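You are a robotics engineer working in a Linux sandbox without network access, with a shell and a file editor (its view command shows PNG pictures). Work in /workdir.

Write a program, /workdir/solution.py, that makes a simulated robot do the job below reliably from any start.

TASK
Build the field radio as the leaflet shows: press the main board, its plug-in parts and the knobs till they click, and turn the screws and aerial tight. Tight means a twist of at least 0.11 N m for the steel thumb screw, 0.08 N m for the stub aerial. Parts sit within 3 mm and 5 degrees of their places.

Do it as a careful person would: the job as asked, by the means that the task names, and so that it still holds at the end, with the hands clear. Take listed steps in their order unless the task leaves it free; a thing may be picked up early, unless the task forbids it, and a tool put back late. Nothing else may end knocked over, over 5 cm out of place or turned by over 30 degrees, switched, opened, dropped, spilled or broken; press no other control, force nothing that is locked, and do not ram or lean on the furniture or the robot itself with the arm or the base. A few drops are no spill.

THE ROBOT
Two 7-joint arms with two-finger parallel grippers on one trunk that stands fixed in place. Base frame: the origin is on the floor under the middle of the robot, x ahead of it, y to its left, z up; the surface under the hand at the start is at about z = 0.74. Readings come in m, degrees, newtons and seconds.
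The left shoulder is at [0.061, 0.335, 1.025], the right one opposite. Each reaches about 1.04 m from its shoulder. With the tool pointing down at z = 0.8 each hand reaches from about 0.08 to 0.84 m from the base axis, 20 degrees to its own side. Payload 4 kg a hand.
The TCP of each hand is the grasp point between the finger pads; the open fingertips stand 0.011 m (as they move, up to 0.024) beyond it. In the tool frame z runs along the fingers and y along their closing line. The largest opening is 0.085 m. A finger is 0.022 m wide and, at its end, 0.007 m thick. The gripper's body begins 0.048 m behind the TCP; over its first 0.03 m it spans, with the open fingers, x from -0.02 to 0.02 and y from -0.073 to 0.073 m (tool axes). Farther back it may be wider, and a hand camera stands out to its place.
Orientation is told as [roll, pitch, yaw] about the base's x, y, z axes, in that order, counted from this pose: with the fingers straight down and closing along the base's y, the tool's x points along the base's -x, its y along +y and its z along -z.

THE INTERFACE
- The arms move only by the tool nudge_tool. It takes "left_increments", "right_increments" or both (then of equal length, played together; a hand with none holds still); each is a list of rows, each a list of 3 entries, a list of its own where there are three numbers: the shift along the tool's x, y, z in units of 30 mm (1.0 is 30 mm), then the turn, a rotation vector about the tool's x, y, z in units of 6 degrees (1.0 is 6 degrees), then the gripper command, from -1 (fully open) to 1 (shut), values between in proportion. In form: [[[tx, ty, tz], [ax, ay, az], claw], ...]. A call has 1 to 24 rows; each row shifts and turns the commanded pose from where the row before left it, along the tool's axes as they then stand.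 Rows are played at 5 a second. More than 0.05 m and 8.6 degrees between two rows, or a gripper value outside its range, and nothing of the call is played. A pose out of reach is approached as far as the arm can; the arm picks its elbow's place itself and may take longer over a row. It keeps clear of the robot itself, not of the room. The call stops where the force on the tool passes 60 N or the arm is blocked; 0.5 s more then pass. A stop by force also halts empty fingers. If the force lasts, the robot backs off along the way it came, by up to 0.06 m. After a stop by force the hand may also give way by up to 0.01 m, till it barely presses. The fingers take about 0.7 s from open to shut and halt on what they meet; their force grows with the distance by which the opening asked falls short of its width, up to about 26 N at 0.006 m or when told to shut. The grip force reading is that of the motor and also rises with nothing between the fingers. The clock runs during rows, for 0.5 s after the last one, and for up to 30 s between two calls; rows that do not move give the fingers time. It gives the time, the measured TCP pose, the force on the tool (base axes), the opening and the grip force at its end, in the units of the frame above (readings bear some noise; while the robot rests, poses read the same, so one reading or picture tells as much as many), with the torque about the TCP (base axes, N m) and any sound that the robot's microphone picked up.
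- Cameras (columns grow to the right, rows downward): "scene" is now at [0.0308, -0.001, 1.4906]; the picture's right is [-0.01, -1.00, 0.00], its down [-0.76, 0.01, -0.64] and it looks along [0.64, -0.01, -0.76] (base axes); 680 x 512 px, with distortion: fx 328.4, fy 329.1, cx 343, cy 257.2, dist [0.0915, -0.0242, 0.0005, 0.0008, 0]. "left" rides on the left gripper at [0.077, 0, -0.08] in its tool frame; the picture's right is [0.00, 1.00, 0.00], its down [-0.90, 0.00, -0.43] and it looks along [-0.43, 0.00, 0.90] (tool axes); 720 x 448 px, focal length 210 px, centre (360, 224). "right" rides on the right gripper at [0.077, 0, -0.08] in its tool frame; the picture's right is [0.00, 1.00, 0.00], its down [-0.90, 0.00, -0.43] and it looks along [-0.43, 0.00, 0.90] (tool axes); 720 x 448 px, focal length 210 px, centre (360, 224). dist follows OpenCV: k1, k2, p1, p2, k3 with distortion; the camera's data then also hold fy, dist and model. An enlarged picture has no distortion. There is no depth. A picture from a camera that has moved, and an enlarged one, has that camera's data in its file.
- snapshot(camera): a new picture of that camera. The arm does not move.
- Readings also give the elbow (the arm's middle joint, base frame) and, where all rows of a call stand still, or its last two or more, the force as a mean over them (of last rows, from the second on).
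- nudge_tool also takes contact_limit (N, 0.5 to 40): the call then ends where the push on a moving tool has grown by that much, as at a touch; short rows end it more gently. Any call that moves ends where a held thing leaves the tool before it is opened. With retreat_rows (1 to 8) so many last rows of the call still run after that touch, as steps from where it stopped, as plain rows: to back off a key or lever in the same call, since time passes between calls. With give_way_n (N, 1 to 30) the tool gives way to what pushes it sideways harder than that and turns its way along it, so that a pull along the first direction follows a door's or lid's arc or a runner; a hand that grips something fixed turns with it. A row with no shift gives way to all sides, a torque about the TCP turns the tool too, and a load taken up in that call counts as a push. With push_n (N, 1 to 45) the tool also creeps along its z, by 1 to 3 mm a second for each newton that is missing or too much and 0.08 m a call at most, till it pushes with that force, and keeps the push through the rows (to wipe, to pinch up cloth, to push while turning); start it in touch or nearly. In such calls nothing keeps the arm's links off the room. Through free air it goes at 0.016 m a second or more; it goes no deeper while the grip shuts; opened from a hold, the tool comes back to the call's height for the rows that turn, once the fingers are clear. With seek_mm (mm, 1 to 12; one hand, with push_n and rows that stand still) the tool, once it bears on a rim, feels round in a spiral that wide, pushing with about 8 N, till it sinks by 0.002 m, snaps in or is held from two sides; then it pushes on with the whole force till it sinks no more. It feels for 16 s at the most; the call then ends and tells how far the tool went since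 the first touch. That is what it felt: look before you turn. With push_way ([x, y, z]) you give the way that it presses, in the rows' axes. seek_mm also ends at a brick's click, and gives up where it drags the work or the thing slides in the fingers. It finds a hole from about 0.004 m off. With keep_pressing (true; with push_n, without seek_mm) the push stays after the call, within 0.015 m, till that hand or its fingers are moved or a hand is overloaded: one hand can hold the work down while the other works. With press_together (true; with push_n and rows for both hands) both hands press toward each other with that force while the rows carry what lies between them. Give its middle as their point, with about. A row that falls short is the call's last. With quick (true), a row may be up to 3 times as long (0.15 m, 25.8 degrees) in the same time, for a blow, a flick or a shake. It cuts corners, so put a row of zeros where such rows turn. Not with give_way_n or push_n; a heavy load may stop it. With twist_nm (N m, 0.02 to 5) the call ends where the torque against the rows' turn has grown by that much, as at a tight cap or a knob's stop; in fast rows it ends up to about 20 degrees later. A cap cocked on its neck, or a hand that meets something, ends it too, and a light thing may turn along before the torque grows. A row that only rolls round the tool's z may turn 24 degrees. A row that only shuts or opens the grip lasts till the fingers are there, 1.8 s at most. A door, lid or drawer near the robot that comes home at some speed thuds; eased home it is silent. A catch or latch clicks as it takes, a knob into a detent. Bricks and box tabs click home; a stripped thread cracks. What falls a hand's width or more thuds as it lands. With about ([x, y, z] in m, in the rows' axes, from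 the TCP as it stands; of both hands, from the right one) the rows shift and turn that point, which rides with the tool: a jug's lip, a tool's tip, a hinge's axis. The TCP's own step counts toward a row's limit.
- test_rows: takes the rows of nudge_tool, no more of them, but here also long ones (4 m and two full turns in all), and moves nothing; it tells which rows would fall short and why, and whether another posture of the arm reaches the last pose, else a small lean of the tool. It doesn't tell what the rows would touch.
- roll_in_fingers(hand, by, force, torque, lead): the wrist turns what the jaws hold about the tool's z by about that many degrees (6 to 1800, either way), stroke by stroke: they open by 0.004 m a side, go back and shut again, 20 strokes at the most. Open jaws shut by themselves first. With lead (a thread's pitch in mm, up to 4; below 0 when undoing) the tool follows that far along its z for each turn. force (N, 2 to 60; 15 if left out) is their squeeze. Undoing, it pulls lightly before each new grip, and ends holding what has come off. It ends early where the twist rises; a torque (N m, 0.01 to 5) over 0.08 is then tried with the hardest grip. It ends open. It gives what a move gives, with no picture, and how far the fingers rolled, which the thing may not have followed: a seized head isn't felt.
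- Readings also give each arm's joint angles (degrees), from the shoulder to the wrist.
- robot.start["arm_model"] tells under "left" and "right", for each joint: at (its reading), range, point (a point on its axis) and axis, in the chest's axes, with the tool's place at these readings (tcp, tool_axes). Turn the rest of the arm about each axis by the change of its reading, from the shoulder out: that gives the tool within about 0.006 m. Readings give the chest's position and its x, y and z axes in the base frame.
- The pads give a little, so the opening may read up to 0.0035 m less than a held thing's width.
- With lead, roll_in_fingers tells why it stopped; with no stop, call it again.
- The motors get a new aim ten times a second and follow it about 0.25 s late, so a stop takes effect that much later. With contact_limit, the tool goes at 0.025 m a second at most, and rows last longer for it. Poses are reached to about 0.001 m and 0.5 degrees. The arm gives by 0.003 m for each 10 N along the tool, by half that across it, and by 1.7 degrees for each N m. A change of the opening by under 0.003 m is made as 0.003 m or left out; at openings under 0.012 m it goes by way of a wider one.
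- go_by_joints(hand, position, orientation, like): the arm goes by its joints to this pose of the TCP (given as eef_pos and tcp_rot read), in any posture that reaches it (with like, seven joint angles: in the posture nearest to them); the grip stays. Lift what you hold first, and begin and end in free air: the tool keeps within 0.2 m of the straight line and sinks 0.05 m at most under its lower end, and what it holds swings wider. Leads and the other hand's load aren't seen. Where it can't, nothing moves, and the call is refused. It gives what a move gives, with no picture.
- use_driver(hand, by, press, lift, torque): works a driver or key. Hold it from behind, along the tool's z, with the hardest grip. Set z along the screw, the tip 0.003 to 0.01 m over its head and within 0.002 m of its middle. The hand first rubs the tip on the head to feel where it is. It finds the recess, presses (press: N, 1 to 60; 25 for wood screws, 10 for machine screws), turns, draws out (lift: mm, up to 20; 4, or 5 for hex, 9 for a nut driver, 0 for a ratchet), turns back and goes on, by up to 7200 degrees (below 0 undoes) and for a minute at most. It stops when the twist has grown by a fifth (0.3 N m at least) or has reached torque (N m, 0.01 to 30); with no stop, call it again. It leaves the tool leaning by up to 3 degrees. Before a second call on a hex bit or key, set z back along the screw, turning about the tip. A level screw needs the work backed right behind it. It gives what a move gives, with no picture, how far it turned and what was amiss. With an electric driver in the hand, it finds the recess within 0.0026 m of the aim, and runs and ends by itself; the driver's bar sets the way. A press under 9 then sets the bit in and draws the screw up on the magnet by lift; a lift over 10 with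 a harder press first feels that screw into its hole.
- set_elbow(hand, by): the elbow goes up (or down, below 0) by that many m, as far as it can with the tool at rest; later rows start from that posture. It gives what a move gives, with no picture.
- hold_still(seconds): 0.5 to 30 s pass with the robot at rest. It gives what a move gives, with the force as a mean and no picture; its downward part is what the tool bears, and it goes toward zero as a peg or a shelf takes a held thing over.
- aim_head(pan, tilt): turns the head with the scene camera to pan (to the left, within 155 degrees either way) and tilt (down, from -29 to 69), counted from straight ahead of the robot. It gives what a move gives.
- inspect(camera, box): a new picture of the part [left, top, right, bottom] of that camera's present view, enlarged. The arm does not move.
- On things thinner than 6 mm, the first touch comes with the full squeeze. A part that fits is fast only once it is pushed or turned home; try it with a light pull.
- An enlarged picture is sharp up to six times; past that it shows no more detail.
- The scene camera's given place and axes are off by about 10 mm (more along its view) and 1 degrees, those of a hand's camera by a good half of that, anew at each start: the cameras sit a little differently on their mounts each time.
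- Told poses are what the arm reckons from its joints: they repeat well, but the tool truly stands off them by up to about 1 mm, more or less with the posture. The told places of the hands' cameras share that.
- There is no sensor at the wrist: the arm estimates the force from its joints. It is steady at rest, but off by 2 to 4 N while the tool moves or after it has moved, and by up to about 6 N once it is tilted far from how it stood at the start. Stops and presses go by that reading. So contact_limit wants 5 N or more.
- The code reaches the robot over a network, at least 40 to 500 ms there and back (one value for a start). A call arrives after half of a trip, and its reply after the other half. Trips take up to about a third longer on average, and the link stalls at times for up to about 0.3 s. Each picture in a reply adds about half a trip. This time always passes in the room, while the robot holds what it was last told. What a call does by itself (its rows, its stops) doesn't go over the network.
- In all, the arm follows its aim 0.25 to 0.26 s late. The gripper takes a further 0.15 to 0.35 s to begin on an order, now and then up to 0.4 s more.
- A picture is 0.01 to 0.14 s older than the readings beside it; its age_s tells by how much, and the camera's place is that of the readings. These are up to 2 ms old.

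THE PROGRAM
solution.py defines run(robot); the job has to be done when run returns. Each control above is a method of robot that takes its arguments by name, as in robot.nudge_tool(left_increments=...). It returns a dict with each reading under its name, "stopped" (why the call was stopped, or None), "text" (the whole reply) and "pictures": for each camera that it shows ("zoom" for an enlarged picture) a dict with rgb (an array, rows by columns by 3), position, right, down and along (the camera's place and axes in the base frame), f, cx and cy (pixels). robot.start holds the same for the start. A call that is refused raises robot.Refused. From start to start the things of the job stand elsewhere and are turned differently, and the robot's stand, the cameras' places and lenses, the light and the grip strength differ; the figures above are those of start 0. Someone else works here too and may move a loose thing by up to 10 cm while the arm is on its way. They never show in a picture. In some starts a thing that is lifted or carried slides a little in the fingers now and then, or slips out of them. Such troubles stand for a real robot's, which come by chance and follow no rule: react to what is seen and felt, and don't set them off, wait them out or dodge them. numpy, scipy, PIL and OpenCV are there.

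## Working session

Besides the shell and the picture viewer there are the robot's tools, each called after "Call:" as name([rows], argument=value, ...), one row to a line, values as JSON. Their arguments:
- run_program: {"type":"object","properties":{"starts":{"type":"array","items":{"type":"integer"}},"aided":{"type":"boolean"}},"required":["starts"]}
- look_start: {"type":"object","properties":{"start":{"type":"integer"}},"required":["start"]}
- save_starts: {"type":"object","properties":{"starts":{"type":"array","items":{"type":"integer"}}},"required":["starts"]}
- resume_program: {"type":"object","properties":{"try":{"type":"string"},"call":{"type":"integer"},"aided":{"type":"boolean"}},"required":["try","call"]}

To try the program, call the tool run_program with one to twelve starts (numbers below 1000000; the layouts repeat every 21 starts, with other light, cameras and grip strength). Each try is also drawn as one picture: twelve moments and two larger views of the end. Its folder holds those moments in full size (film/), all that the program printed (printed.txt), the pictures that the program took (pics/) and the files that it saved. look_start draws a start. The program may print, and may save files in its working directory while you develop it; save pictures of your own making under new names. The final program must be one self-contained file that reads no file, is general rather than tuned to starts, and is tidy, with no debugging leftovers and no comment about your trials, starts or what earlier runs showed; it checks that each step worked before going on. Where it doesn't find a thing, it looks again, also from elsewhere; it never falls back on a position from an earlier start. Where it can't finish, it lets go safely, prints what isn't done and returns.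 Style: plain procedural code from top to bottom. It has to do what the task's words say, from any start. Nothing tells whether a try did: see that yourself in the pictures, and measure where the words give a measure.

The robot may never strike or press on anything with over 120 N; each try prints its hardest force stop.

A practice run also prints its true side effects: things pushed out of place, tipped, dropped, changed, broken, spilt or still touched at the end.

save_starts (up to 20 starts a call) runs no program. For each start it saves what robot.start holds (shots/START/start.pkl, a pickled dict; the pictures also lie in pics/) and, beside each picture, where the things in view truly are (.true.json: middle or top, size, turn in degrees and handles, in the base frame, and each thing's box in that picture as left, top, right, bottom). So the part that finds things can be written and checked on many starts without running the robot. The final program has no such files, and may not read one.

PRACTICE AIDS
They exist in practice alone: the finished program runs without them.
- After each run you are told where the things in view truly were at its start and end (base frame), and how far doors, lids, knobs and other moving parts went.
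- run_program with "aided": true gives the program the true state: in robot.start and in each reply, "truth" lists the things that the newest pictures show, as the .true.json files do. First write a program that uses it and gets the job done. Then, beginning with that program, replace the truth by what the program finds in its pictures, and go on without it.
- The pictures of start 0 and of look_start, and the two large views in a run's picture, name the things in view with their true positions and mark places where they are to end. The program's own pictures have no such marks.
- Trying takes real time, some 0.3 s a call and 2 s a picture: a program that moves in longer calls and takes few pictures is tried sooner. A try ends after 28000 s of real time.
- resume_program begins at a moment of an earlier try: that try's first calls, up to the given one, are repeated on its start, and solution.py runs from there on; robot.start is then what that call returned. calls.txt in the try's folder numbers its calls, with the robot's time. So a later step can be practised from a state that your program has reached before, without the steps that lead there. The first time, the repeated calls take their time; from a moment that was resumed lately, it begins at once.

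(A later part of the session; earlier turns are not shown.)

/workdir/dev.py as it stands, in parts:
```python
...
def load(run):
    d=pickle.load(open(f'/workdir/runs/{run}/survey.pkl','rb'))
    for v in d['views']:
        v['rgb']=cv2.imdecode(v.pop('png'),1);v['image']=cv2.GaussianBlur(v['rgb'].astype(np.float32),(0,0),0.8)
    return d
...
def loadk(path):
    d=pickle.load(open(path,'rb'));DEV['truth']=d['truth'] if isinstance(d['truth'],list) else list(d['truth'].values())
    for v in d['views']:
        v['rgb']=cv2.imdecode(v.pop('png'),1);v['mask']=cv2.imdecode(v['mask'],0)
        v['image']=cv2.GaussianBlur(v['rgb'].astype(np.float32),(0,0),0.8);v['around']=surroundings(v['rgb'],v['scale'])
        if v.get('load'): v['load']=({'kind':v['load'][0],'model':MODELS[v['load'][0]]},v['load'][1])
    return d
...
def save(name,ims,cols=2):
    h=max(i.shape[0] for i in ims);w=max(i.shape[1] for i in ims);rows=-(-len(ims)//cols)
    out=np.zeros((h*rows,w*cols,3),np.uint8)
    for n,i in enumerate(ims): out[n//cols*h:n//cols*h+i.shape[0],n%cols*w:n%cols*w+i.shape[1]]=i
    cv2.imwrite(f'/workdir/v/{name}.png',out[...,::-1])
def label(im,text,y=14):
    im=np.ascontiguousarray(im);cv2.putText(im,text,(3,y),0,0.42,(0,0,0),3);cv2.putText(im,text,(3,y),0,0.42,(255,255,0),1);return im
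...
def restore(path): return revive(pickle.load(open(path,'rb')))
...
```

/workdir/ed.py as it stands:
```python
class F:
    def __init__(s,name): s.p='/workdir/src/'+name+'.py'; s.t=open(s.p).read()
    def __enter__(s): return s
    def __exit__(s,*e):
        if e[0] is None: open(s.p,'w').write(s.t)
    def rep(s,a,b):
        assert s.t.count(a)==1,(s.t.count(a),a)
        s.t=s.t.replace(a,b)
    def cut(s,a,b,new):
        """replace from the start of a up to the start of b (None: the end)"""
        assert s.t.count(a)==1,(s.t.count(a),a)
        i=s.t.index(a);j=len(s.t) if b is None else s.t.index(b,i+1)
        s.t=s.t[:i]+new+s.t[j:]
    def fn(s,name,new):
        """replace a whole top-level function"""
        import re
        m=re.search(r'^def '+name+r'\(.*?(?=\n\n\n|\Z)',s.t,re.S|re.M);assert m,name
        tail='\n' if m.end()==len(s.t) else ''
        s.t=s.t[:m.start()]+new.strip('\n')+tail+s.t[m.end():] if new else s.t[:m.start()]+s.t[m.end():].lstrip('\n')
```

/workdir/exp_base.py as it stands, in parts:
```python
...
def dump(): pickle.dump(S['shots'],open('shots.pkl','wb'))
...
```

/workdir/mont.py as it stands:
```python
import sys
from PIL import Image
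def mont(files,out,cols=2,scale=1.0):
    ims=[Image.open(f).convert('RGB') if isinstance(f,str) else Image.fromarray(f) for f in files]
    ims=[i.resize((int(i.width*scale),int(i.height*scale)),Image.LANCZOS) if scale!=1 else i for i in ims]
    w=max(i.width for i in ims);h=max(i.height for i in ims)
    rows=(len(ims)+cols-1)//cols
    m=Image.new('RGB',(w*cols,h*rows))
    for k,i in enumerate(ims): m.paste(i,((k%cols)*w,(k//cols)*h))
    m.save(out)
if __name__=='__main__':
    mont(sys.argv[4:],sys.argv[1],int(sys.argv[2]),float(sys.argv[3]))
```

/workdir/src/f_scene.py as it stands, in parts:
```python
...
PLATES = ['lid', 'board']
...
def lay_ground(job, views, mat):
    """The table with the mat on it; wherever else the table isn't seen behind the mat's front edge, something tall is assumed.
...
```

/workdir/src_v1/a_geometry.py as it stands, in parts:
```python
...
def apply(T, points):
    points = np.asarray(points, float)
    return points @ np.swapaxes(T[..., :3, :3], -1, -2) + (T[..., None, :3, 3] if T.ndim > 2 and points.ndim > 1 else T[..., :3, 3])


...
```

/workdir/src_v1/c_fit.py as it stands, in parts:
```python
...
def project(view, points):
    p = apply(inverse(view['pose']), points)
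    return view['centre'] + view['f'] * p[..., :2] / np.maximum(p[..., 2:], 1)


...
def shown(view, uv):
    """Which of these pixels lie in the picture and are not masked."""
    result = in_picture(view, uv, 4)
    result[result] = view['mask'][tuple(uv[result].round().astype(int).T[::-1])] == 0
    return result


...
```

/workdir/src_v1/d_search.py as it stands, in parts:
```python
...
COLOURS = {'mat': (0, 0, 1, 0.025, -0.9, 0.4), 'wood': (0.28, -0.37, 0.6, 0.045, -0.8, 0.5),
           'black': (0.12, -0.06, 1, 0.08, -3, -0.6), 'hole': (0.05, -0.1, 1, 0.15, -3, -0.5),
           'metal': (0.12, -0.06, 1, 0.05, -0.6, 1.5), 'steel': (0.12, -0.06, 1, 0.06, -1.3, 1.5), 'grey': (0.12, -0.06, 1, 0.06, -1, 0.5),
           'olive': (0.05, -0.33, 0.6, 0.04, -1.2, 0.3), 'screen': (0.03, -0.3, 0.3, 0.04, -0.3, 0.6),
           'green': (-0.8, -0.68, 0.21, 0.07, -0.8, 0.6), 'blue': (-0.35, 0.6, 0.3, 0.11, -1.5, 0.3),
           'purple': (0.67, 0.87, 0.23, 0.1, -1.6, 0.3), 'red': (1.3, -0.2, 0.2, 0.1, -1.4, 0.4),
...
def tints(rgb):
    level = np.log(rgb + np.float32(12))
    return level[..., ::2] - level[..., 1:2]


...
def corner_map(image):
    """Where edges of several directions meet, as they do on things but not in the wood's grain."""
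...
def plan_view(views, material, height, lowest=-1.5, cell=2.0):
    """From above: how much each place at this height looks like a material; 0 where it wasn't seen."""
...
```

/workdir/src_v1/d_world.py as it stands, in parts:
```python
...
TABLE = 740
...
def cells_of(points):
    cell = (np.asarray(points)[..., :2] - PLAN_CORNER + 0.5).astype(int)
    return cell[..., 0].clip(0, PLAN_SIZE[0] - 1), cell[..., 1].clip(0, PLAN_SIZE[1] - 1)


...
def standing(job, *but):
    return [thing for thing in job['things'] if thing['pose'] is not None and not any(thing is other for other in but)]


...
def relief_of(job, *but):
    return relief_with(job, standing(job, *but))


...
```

```bash
cd /workdir && export OMP_NUM_THREADS=1 OPENBLAS_NUM_THREADS=1 && cat > t100.py <<'E'
from dev import *
import sys
d=loadk(glob.glob(f'runs/{sys.argv[1]}/k/*_survey_*')[0]);ims=[]
p=np.array([680,-290,740.])
for v in d['views']:
    u=project(v,p)
    if shown(v,u[None])[0]:
        c=v['rgb'][int(u[1])-3:int(u[1])+4,int(u[0])-3:int(u[0])+4].reshape(-1,3).mean(0)
        pv=plan_view([v],'wood',TABLE);print(v['hand'],round(v['f']),c.round(),pv[(680-250)//2,(800-290)//2].round(2),(tints(c)-v['cast']).round(2))
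        im=v['rgb'][...,::-1].copy();cv2.circle(im,(int(u[0]),int(u[1])),9,(255,0,255),1)
        w=cv2.resize(np.float32(v['colours']['wood']),im.shape[1::-1]);ims.append(np.hstack([im,cv2.cvtColor(np.uint8((w+1.5)*85),cv2.COLOR_GRAY2BGR)]))
cv2.imwrite('v/a.png',cv2.resize(np.vstack(ims),None,fx=0.7,fy=0.7,interpolation=cv2.INTER_AREA))
E
python t100.py 028_start2139; grep -n "def loadk" -A16 dev.py
```

```text
left 210 [254. 253. 194.] -1.5 [ 0.04 -0.25]
left 210 [16. 13.  9.] -0.72 [ 0.16 -0.17]
right 514 [252. 214. 154.] 1.45 [ 0.22 -0.31]
right 508 [254. 252. 201.] -1.5 [ 0.07 -0.22]
98:def loadk(path):
99-    d=pickle.load(open(path,'rb'));DEV['truth']=d['truth'] if isinstance(d['truth'],list) else list(d['truth'].values())
100-    for v in d['views']:
101-        v['rgb']=cv2.imdecode(v.pop('png'),1);v['mask']=cv2.imdecode(v['mask'],0)
102-        v['image']=cv2.GaussianBlur(v['rgb'].astype(np.float32),(0,0),0.8);v['around']=surroundings(v['rgb'],v['scale'])
103-        if v.get('load'): v['load']=({'kind':v['load'][0],'model':MODELS[v['load'][0]]},v['load'][1])
104-    return d
105-def six_of(D, at):
106-    return np.r_[apply(D, at) - at, rotvec_of(D)].round(1)
107-def save(name,ims,cols=2):
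108-    h=max(i.shape[0] for i in ims);w=max(i.shape[1] for i in ims);rows=-(-len(ims)//cols)
109-    out=np.zeros((h*rows,w*cols,3),np.uint8)
110-    for n,i in enumerate(ims): out[n//cols*h:n//cols*h+i.shape[0],n%cols*w:n%cols*w+i.shape[1]]=i
111-    cv2.imwrite(f'/workdir/v/{name}.png',out[...,::-1])
112-def label(im,text,y=14):
113-    im=np.ascontiguousarray(im);cv2.putText(im,text,(3,y),0,0.42,(0,0,0),3);cv2.putText(im,text,(3,y),0,0.42,(255,255,0),1);return im
114-def shade(v,im):
```

View /workdir/v/a.png

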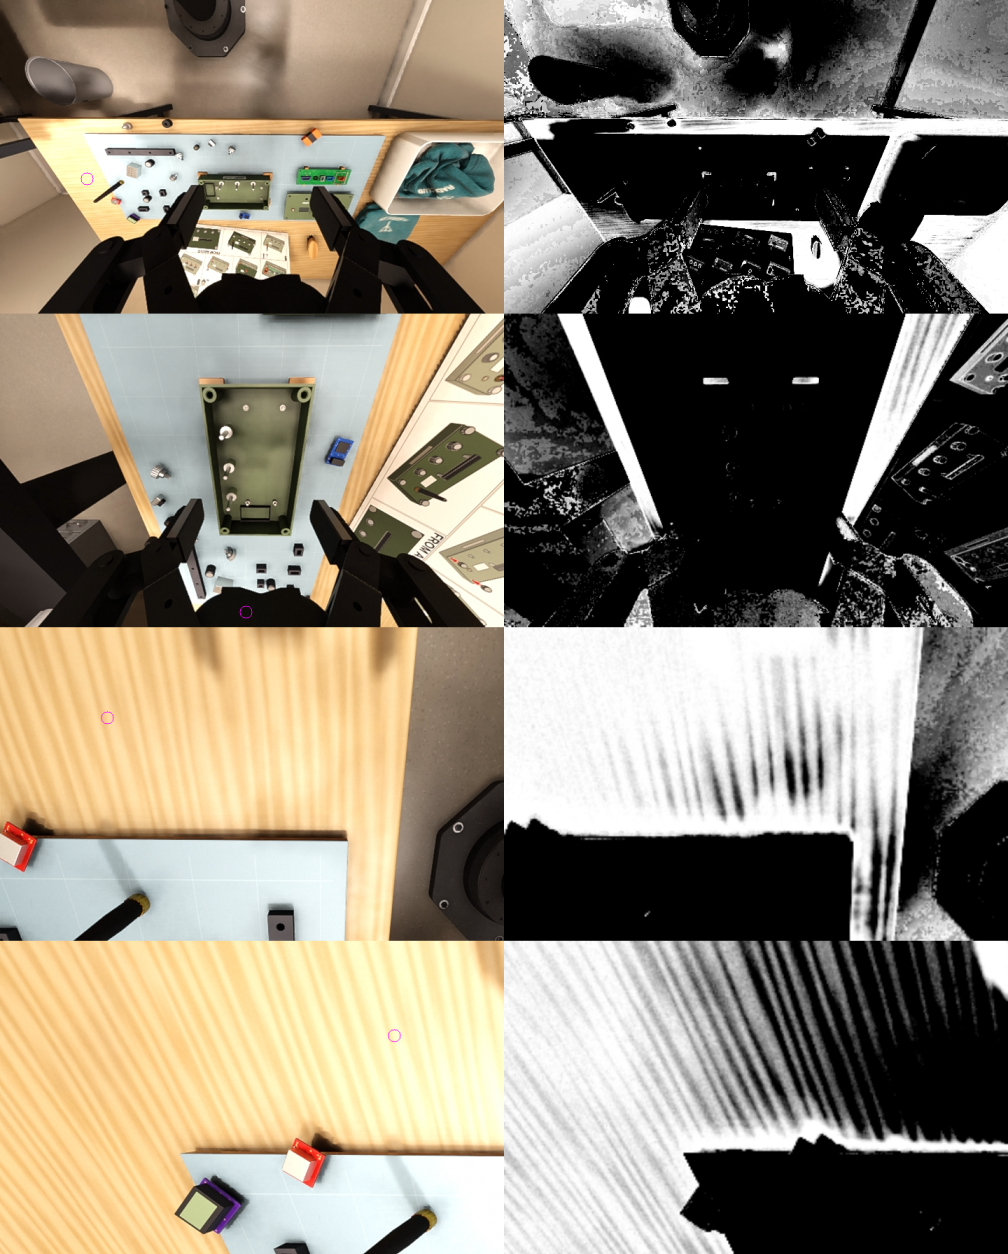

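```bash
cd /workdir && export OMP_NUM_THREADS=1 OPENBLAS_NUM_THREADS=1 && python - <<'E'
from ed import F
with F('d_search') as f:
    f.rep('''            view['colours']['corners'] = corner_map(rgb)
''','''            view['colours']['corners'] = corner_map(rgb)
            view['colours']['wood'][(rgb[..., 0] > 250) & (tints(rgb)[..., 1] - view['cast'][1] < GLARING_WOOD)] = 1
''')
    f.rep('''MATERIALS = list(COLOURS)
''','''MATERIALS = list(COLOURS)
# Overexposed wood loses its red tint, but its blue stays under this.
GLARING_WOOD = -0.17
''')
E
cat > t101.py <<'E'
from dev import *
import sys,dev
runs=[r for r in sorted(glob.glob('runs/02[0-8]_start*')) if glob.glob(f'{r}/k/*_survey_*')]
k=int(sys.argv[1]);ims=[]
for run in runs[k::2]:
    d=loadk(glob.glob(f'{run}/k/*_survey_*')[0]);job=restore(sorted(glob.glob(f'{run}/ck/*'))[0]);G=[]
    for g in (-9,-0.17):
        dev.GLARING_WOOD=g
        for v in d['views']: v.pop('colours',None)
        lay_ground(job,d['views'],job['mat']);G.append(job['ground']>TABLE+100)
    dist=[cv2.distanceTransform(np.uint8(~t),cv2.DIST_L2,3) for t in G]
    r=[sorted((round(float(x[cells_of(apply(t['pose'],t['model']['faces'][:,0]))].min())),t['kind']) for t in standing(job) if t['kind'] not in PLATES)[0] for x in dist]
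    print(run[5:],r,flush=True)
    rel=relief_of(job);im=cv2.cvtColor(np.uint8(np.clip((rel-735)*3,0,255)),cv2.COLOR_GRAY2BGR);im[job['bench']&(rel<745)]=(60,120,160);im[G[0]&~G[1]]=(0,0,255)
    ims.append(label(cv2.resize(im[200:][::-1,::-1],None,fx=0.27,fy=0.27,interpolation=cv2.INTER_AREA)[...,::-1],run[5:]))
pickle.dump(ims,open(f'/tmp/m{k}.pkl','wb'))
E
(python t101.py 0 > o1.txt 2>&1 &); python t101.py 1 > o2.txt 2>&1; sleep 8; cat o1.txt o2.txt; python - <<'E'
from dev import *
save('a',sum([pickle.load(open(f'/tmp/m{k}.pkl','rb')) for k in (0,1)],[]),4)
E
```

```text
020_start24 [(68, 'screw'), (68, 'screw')]
020_start28 [(51, 'shield'), (51, 'shield')]
020_start36 [(80, 'shield'), (80, 'shield')]
020_start38 [(83, 'buzzer'), (83, 'buzzer')]
023_start22 [(22, 'screw'), (88, 'processor')]
023_start27 [(70, 'tuner'), (70, 'tuner')]
023_start30 [(101, 'tuner holder'), (101, 'tuner holder')]
023_start37 [(68, 'bar'), (101, 'tuner')]
025_start42 [(77, 'buzzer'), (77, 'buzzer')]
025_start46 [(31, 'buzzer'), (55, 'knob')]
025_start52 [(103, 'shield'), (103, 'shield')]
025_start54 [(76, 'knob'), (76, 'knob')]
028_start20 [(84, 'processor'), (84, 'processor')]
028_start2120 [(30, 'display'), (86, 'buzzer')]
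020_start27 [(71, 'tuner'), (71, 'tuner')]
020_start35 [(45, 'buzzer'), (45, 'buzzer')]
020_start37 [(56, 'aerial'), (101, 'tuner')]
020_start40 [(39, 'crystal'), (39, 'crystal')]
023_start26 [(0, 'crystal'), (0, 'crystal')]
023_start28 [(51, 'shield'), (51, 'shield')]
023_start34 [(70, 'display'), (70, 'display')]
023_start60 [(77, 'processor'), (77, 'processor')]
025_start44 [(6, 'tuner'), (6, 'tuner')]
025_start50 [(54, 'buzzer'), (54, 'buzzer')]
025_start53 [(33, 'display'), (33, 'display')]
025_start56 [(40, 'buzzer'), (40, 'buzzer')]
028_start2118 [(65, 'bar'), (77, 'processor')]
028_start2139 [(12, 'tuner'), (76, 'processor')]
```

View /workdir/v/a.png

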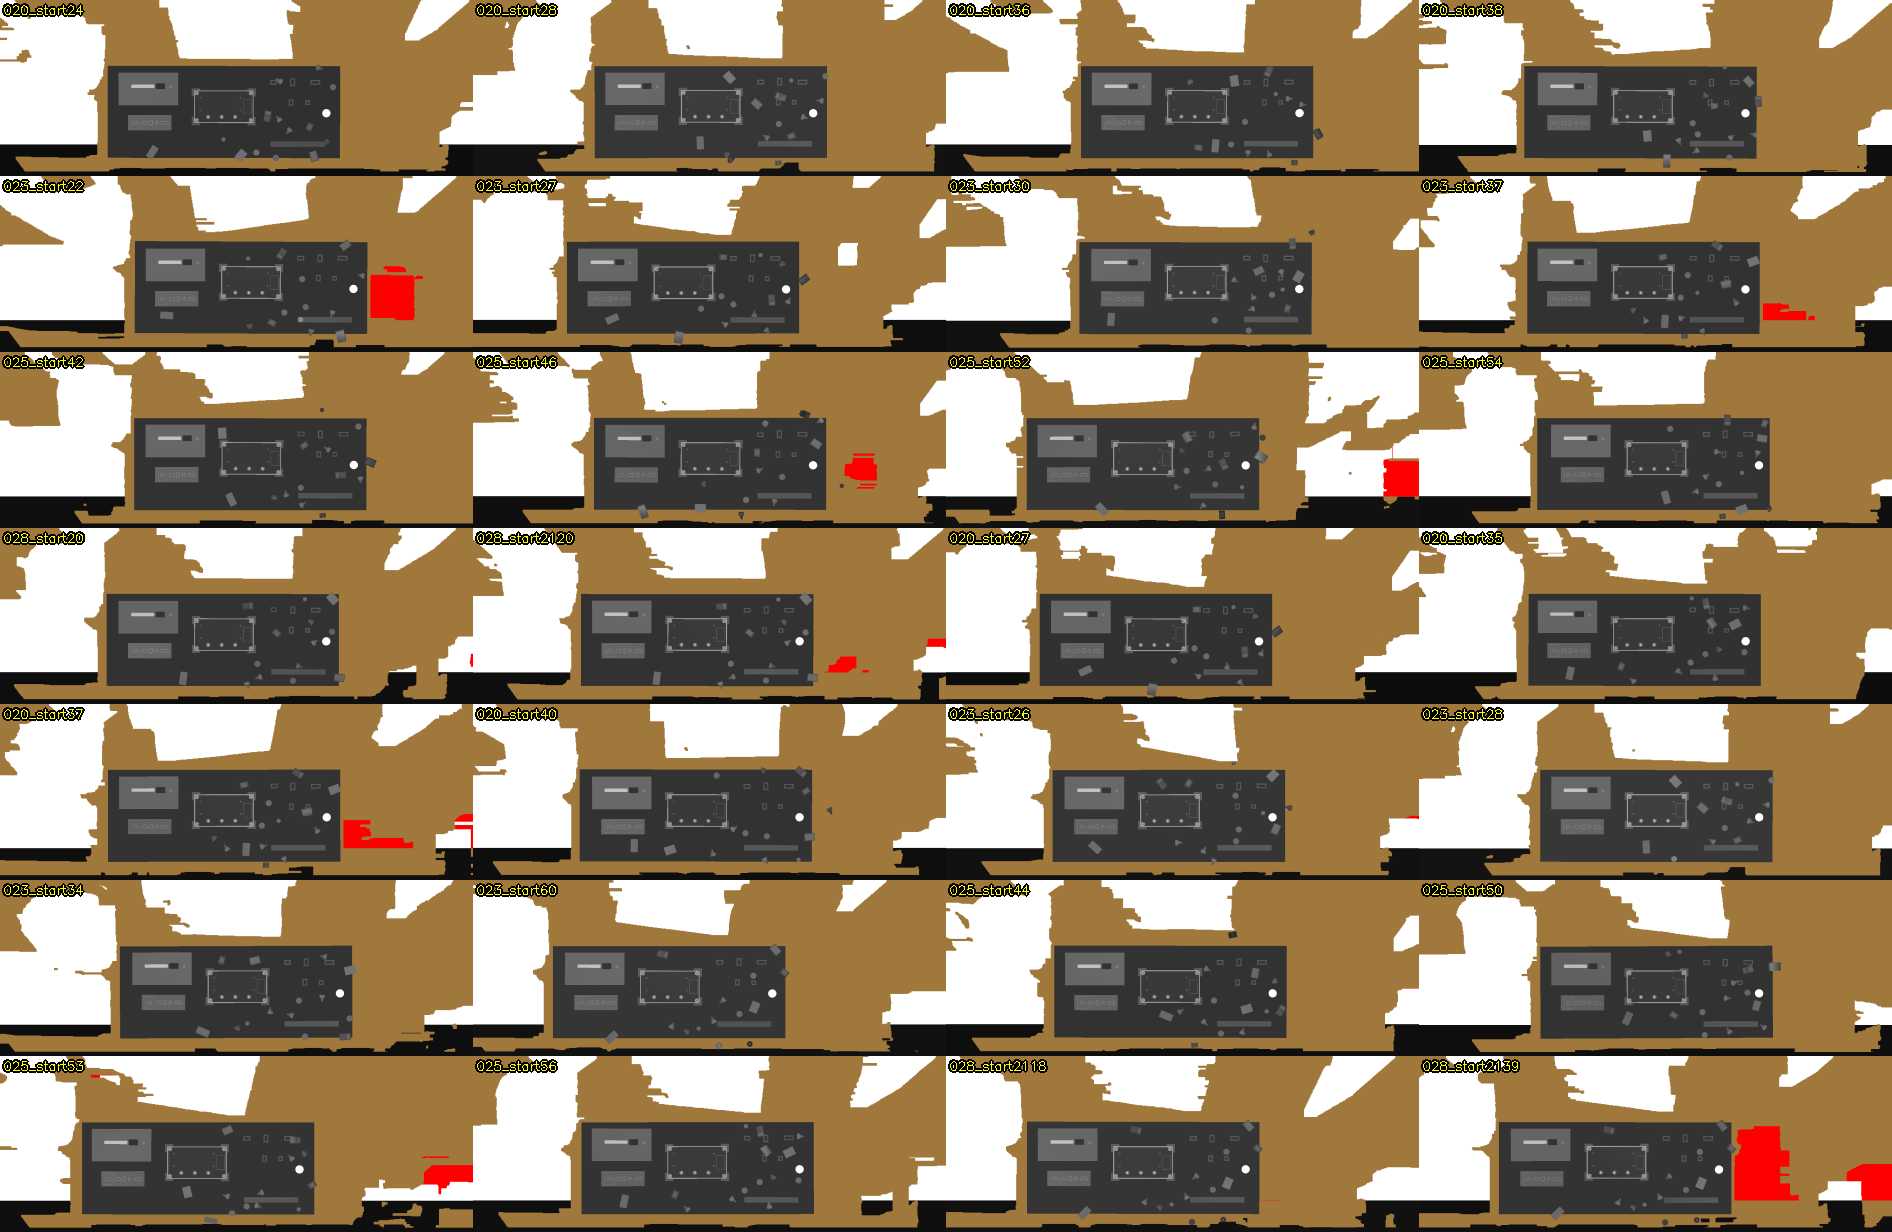

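```bash
cd /workdir && wc -l src/* && cat src/e_robot*
```

```text
   240 src/a_geometry.py
   145 src/b_models.py
   111 src/c_fit.py
   308 src/d_search.py
   104 src/d_world.py
   355 src/e_robot.py
   344 src/f_scene.py
   292 src/g_plan.py
   647 src/h_job.py
  2546 total


# ---------------------------------------------------------------- the arms

HANDS = ('left', 'right')
DOWN = turn((0, 180, 0))
SIDE = {'left': 1, 'right': -1}
SHOULDER = {'left': np.array([60, 330, 1025]), 'right': np.array([60, -330, 1025])}
UPPER_ARM, FOREARM, WRIST = 420.8, 314.3, 309.5
REACH, ROLL = 730, 152
PARKED = {'left': np.array([400, 520, 1020]), 'right': np.array([400, -520, 1020])}
MOUNT = shift(77, 0, -80) @ turn((0, -25.48, 0)) @ spin(90)


class Trouble(Exception):
    """A step did not work out; it may be tried again."""


def call(job, name, **arguments):
    try:
        reply = getattr(job['robot'], name)(**arguments)
    except job['robot'].Refused as refusal:
        raise Trouble(f'{name} was refused: {refusal}') from None
    trace(job, name, arguments, reply) #dev
    for sound in re.findall('snap|click|pop', reply['text'].partition('heard:')[2].partition('\n')[0]):
        job['click'] = sound != 'pop'
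    if 'left_eef_pos' in reply:
        take_readings(job, reply)
    return reply


def take_readings(job, reply):
    job['now'] = reply
    for hand in HANDS:
        axes = Rotation.from_euler('xyz', reply[f'{hand}_tcp_rot'], degrees=True).as_matrix()
        job['tool'][hand] = pose(1000 * np.array(reply[f'{hand}_eef_pos']), axes) @ DOWN


def tool_of(job, hand):
    return job['tool'][hand]


def joints_of(job, hand):
    return job['now'][f'{hand}_joint angles']


def opening_of(job, hand):
    return 1000 * job['now'][f'{hand}_gripper_width']


def lean_of(T):
    """How far the tool is tilted from pointing down."""
    return angle_between(T[..., :3, 2], -Z)


def arm_of(hand, T):
    """From the shoulder to the middle of the wrist."""
    return T[..., :3, 3] - WRIST * T[..., :3, 2] - SHOULDER[hand]


def forearm_of(hand, T):
    """With the elbow up: the way the forearm points, and the way its underside faces."""
    arm = arm_of(hand, T)
    length = np.linalg.norm(arm, axis=-1, keepdims=True)
    slope = np.arccos(np.clip((length ** 2 + FOREARM ** 2 - UPPER_ARM ** 2) / (2 * length * FOREARM), -1, 1))
    ahead = unit(arm)
    up = unit(Z - ahead * ahead[..., 2:])
    return np.cos(slope) * ahead - np.sin(slope) * up, -np.sin(slope) * ahead - np.cos(slope) * up


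def roll_of(hand, T):
    """About what the last joint reads at a tool pose."""
    forearm = forearm_of(hand, T)[0]
    across, along = np.sum(forearm * T[..., :3, 1], -1), np.sum(forearm * T[..., :3, 0], -1)
    return -SIDE[hand] * np.degrees(np.arctan2(across, along))


def in_reach(hand, T, spare=0.0):
    """Whether the arm gets to a pose without overstretching and without its wrist flipping over."""
    arm, (forearm, underside), pointing = arm_of(hand, T), forearm_of(hand, T), T[..., :3, 2]
    return ((np.linalg.norm(arm, axis=-1) < REACH - spare) & (arm[..., 0] > 150) & (np.abs(roll_of(hand, T)) < ROLL)
            & (angle_between(forearm, pointing) < 108) & (angle_between(underside, pointing) < 76))


def drawn_in(hand, T):
    """Poses moved toward the shoulder where they are out of reach."""
    arm = arm_of(hand, T)
    excess = np.linalg.norm(arm[..., :2], axis=-1) - np.sqrt(REACH ** 2 - arm[..., 2] ** 2)
    return pose(-unit(arm * (1, 1, 0)) * excess.clip(0)[..., None]) @ T


def straight(A, B, step=48.0, angle=8.4):
    """Evenly spaced poses from A (left out) to B."""
    distance, turned = gap(A, B)
    count = max(1, int(np.ceil(max(distance / step, turned / angle))))
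    s = np.arange(1, count + 1)[:, None] / count
    return pose(A[:3, 3] + s * (B[:3, 3] - A[:3, 3]), (A @ turn(s * rotvec_of(inverse(A) @ B)))[:, :3, :3])


def rows_of(job, hand, path):
    poses = np.concatenate([[tool_of(job, hand)], path])
    steps = inverse(poses[:-1]) @ poses[1:]
    return [[(move / 30).tolist(), (rotvec / 6).tolist(), job['claw'][hand]]
            for move, rotvec in zip(steps[:, :3, 3], rotvec_of(steps))]


def check_hold(job, hand):
    if job['held'][hand] and ('left the tool' in str(job['now']['stopped']) or opening_of(job, hand) < 3):
        (thing, held), job['held'][hand] = job['held'][hand], None
        lose(thing, apply(tool_of(job, hand) @ held, thing['model']['middle']))
        raise Trouble(f"the {thing['kind']} slipped out of the fingers")


def play(job, hand, path, **options):
    rows = rows_of(job, hand, path)
    for i in range(0, len(rows), 24):
        reply = call(job, 'nudge_tool', **{f'{hand}_increments': rows[i:i + 24]}, **options)
        check_hold(job, hand)
        if reply['stopped']:
            break
    return reply


def move(job, hand, B, step=48.0, **options):
    return play(job, hand, straight(tool_of(job, hand), B, step), **options)


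def stay(job, hand, rows=1, **options):
    return play(job, hand, [tool_of(job, hand)] * rows, **options)


def set_claw(job, hand, opening):
    job['claw'][hand] = float(np.clip(1 - opening / 42.5, -1, 1))


def grip(job, hand, opening):
    set_claw(job, hand, opening)
    return stay(job, hand)


def feasible(job, hand, path):
    picks = np.unique(np.linspace(0, len(path) - 1, 24).round().astype(int))
    return 'every row' in call(job, 'test_rows', **{f'{hand}_increments': rows_of(job, hand, path[picks])})['text']


def passage(hand, A, B, tilts, yaws):
    """A way from A to B that moves the wrist in a line; the tool comes upright on it as far as it must for the wrist not to flip over."""
    s = np.linspace(0, 1, 61)[:, None]
    wrists = (1 - s) * apply(A, -WRIST * Z) + s * apply(B, -WRIST * Z)
    for power in (1, 1.5, 2.5, 5):
        axes = (turn((1 - s) ** power * tilts[0] + s ** power * tilts[1]) @ spin(np.linspace(*yaws, len(s))) @ DOWN)[:, :3, :3]
        way = pose(np.c_[(wrists + WRIST * axes[:, :, 2])[:, :2], (1 - s) * A[2, 3] + s * B[2, 3]], axes)
        slack = angle_between(forearm_of(hand, way)[1], axes[:, :, 2])
        if slack.max() <= max(78, slack[0], slack[-1]):
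            break
    return way


def passages(job, hand, A, B):
    """Ways from A to B, one for each sense of turning; the likelier comes first."""
    tilts = [rotvec_of(swing(-Z, T[:3, 2])) for T in (A, B)]
    first, last = (rotvec_of(turn(-tilt) @ T @ DOWN)[2] for tilt, T in zip(tilts, (A, B)))
    short = wrapped(last - first)
    ways = [passage(hand, A, B, tilts, (first, first + sweep)) for sweep in (short, short - np.copysign(360, short))]
    rolls = [np.unwrap(roll_of(hand, way), period=360) for way in ways]
    return [ways[i] for i in np.argsort([abs(roll[-1] - roll[0] + joints_of(job, hand)[6]) for roll in rolls])]


def headroom(job, hand, tools):
    """How far the hand and its load stay above everything at these poses."""
    points = np.vstack([p[::3] for p in gripper_points(round(max(opening_of(job, hand), 42.5 * (1 - job['claw'][hand]))))])
    if job['held'][hand]:
        thing, held = job['held'][hand]
        points = np.vstack([points, apply(held, thing['model']['edges'][::5, 0])])
    return clearance(job['padded relief'], apply(tools, points))


def lifted_clear(job, hand, way):
    """A way raised so that the hand and its load pass over everything."""
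    heights = way[:, 2, 3] + np.maximum(0, 15 - headroom(job, hand, way))
    heights = np.minimum(np.maximum.accumulate(heights), np.maximum.accumulate(heights[::-1])[::-1])
    raised = way.copy()
    raised[:, 2, 3] = heights
    return np.concatenate([straight(way[0], raised[0], 4), raised[1:], straight(raised[-1], way[-1], 4)])


def paced(A, path):
    """As few poses of a path as the limits of a row allow."""
    poses = np.concatenate([[A], path])
    distance, angle = gap(poses[:-1], poses[1:])
    bends = angle_between(*(np.diff(poses[i:len(poses) - 1 + i, :3, 3], axis=0) + 1e-6 for i in (0, 1)))
    corners = np.r_[(bends > 35) & (np.minimum(distance[:-1], distance[1:]) > 1), True]
    kept, last = [], A
    for i, T in enumerate(path):
        if corners[i] or np.any(np.greater(gap(last, path[i + 1]), (48, 8.4))):
            kept.extend(straight(last, T))
            last = T
    return np.array(kept)


def travel(job, hand, B):
    """Takes the tool to a pose, over whatever lies between."""
    B = drawn_in(hand, B)
    for _ in range(3):
        A = tool_of(job, hand)
        for way in passages(job, hand, A, B) * (joints_of(job, hand)[5] > 0):
            path = paced(A, drawn_in(hand, lifted_clear(job, hand, way)))
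            if len(path) < 4 or feasible(job, hand, path):
                play(job, hand, path)
                break
        else:
            change_posture(job, hand, B)
        if np.all(np.less(gap(tool_of(job, hand), B), (15, 3))):
            return raise_elbow(job, hand)
    job['beyond'][hand].append(B)
    raise Trouble(f'the {hand} arm did not get where it should')


def raise_elbow(job, hand):
    T = tool_of(job, hand)
    sag = (apply(T, -WRIST * Z) - FOREARM * forearm_of(hand, T)[0])[2] - 1000 * job['now'][f'{hand}_elbow'][2]
    if sag > 30:
        call(job, 'set_elbow', hand=hand, by=float(sag - 10) / 1000)
        check_hold(job, hand)


def change_posture(job, hand, B):
    """Goes by the joints, well above the bench, where rows alone cannot; a flipped wrist is turned back while it is nearly straight."""
    A, B = drawn_in(hand, np.array([shift(z=max(0, 1270 - apply(T, -WRIST * Z)[2])) @ T for T in (tool_of(job, hand), B)]))
    move(job, hand, A)
    like = [*job['robot'].start[f'{hand}_joint angles'][:6], float(roll_of(hand, B))]
    if joints_of(job, hand)[5] <= 0:
        wrist = apply(A, -WRIST * Z)
        bend = rotvec_of(swing(A[:3, 2], unit(wrist - 1000 * np.array(job['now'][f'{hand}_elbow']))))
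        play(job, hand, about(turn(np.linspace(0, 1, 16)[1:, None] * (bend - 10 * unit(bend))), wrist) @ A)
        A = tool_of(job, hand)
        B = about(swing(A[:3, 2], unit(forearm_of(hand, A)[0] + 0.35 * forearm_of(hand, A)[1])), wrist) @ A
        like = [*joints_of(job, hand)[:4], 0, 20, float(roll_of(hand, B))]
    call(job, 'go_by_joints', hand=hand, position=(B[:3, 3] / 1000).tolist(), like=like,
         orientation=Rotation.from_matrix((B @ DOWN)[:3, :3]).as_euler('xyz', degrees=True).tolist())
    check_hold(job, hand)


def park(job, hand):
    if np.linalg.norm(tool_of(job, hand)[:3, 3] - PARKED[hand]) > 30:
        poses = pose(PARKED[hand]) @ spin(np.arange(0, 360, 10)) @ DOWN
        travel(job, hand, poses[np.abs(roll_of(hand, poses) - np.clip(joints_of(job, hand)[6], -90, 90)).argmin()])


def take_turn(job, hand):
    """Gets the other arm out of the way."""
    park(job, HANDS[1 - HANDS.index(hand)])


# ---------------------------------------------------------------- the hand cameras

def camera_pose(picture):
    u, _, vt = np.linalg.svd(np.stack([picture['right'], picture['down'], picture['along']], 1))
    return pose(1000 * np.array(picture['position']), u @ vt)


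def told_mount(tool, camera):
    """Where on the hand a camera is told to be; that may be a little farther along its view than the usual place."""
    ahead = (camera - tool @ MOUNT)[2, 3] / camera[2, 2]
    return MOUNT @ shift(z=ahead * (abs(ahead) > 1.5))


def wide_view(job, hand, T):
    """The geometry of the hand camera's whole picture with the tool at T."""
    lens = job['lens'][hand]
    return {'pose': T @ MOUNT @ lens['error'], 'f': lens['f'], 'centre': lens['centre']}


def view_of(job, hand, shot, point):
    """A picture of what lies round a point, made ready for searching and fitting.

    The camera's told place gives the tool's pose more steadily than a move's reply does, but for a constant offset.
    """
    lens = job['lens'][hand]
    tool = camera_pose(shot) @ inverse(lens['told mount'])
    lens['offsets'].append(tool[:3, 3] - tool_of(job, hand)[:3, 3])
    job['tool'][hand] = tool = pose(-np.median(lens['offsets'], axis=0)) @ tool
    view = {'hand': hand, 'tool': tool, 'pose': tool @ MOUNT @ lens['error'], 'f': shot['f'], 'cast': lens['cast'],
            'centre': np.array([shot['cx'], shot['cy']]) - 0.5, 'rgb': shot['rgb'], 'opening': opening_of(job, hand),
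            'image': cv2.GaussianBlur(shot['rgb'].astype(np.float32), (0, 0), 0.8), 'load': job['held'][hand]}
    view['scale'] = scale_at(view, point)
    view['around'] = surroundings(view['rgb'], view['scale'])
    mask_fingers(view)
    return view


def mask_fingers(view):
    view['mask'] = np.zeros(view['rgb'].shape[:2], np.uint8)
    blank(view, pad_solids(view['opening']) + finger_solids(view['opening']), view['tool'], view['f'] / 120)


def picture(job, hand, points):
    """A view enlarged as far as it can be with all these points in it."""
    size = job['lens'][hand]['size']
    uv = project(wide_view(job, hand, tool_of(job, hand)), points)
    half = size / 2 * np.clip((np.ptp(uv, axis=0) / size).max(), 1 / 6, 1)
    middle = np.clip((uv.min(0) + uv.max(0)) / 2, half, size - half)
    corners = [int(c) for c in np.r_[middle - half, middle + half].round()]
    return view_of(job, hand, call(job, 'inspect', camera=hand, box=corners)['pictures']['zoom'], points.mean(0))


TILTS = [np.zeros(3)] + [tilt * apply(spin(way), X) for tilt in (15, 30, 45, 60) for way in range(0, 360, 45)]
ATTITUDES = np.array([turn(tilt) @ spin(yaw) @ DOWN for tilt in TILTS for yaw in range(0, 360, 30)])


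def look_pose(job, hand, eye, points, roll):
    """The handiest tool pose that puts the camera at the eye and shows the points ahead of the fingers, and its cost."""
    T = pose(eye - apply(ATTITUDES, MOUNT[:3, 3])) @ ATTITUDES
    seen = apply(inverse(T @ MOUNT), points)
    across, down = np.moveaxis(seen[..., :2] / np.maximum(seen[..., 2:], 1), -1, 0)
    shown = (np.abs(across).max(1) < 1.3) & (down.min(1) > -1.0) & (down.max(1) < 0.45)
    cost = np.abs(roll_of(hand, T) - roll) / 60 + lean_of(T) / 40 + 2 * np.hypot(across.mean(1), down.mean(1))
    hand_points = np.vstack([p[::3] for p in gripper_points(85)])
    for i in sorted(np.flatnonzero(shown & in_reach(hand, T, 3)), key=cost.__getitem__):
        if clearance(job['padded relief'], apply(T[i], hand_points)) > 15:
            return T[i], cost[i]
    return None, np.inf


def look(job, hand, eyes, points, roll=None):
    """A view of the points from the best of the (eye, cost) pairs, or None where the hand gets to none."""
    roll = joints_of(job, hand)[6] if roll is None else roll
    options = [(*look_pose(job, hand, eye, points, roll), extra) for eye, extra in eyes]
    T = min(options, key=lambda option: option[1] + option[2])[0]
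    if T is None:
        return None
    take_turn(job, hand)
    set_claw(job, hand, 85)
    travel(job, hand, T)
    return picture(job, hand, points)


def forget_setbacks(job):
    """Empties the lists of poses that a hand should avoid and of places where nothing could be put down."""
    job['beyond'], job['spoilt'] = {hand: [] for hand in HANDS}, []


def new_job(robot):
    job = {'robot': robot, 'tool': {}, 'claw': dict.fromkeys(HANDS, -1.0), 'held': dict.fromkeys(HANDS), 'lens': {},
           'things': [], 'at work': None, 'click': False, 'reviewed': [], 'searches': 0, 'vain searches': 0, 'mistaken': [],
           'ground': np.full(PLAN_SIZE, TABLE + 140, np.float32)}
    forget_setbacks(job)
    take_readings(job, robot.start)
    update_relief(job)
    for hand in HANDS:
        first = robot.start['pictures'][hand]
        job['lens'][hand] = {'told mount': told_mount(tool_of(job, hand), camera_pose(first)), 'error': pose(), 'offsets': [],
                             'f': first['f'], 'centre': np.array([first['cx'], first['cy']]), 'size': np.array(first['rgb'].shape[1::-1])}
        job['lens'][hand]['cast'] = mat_tint(first['rgb'], wide_view(job, hand, tool_of(job, hand)))
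    return job
```

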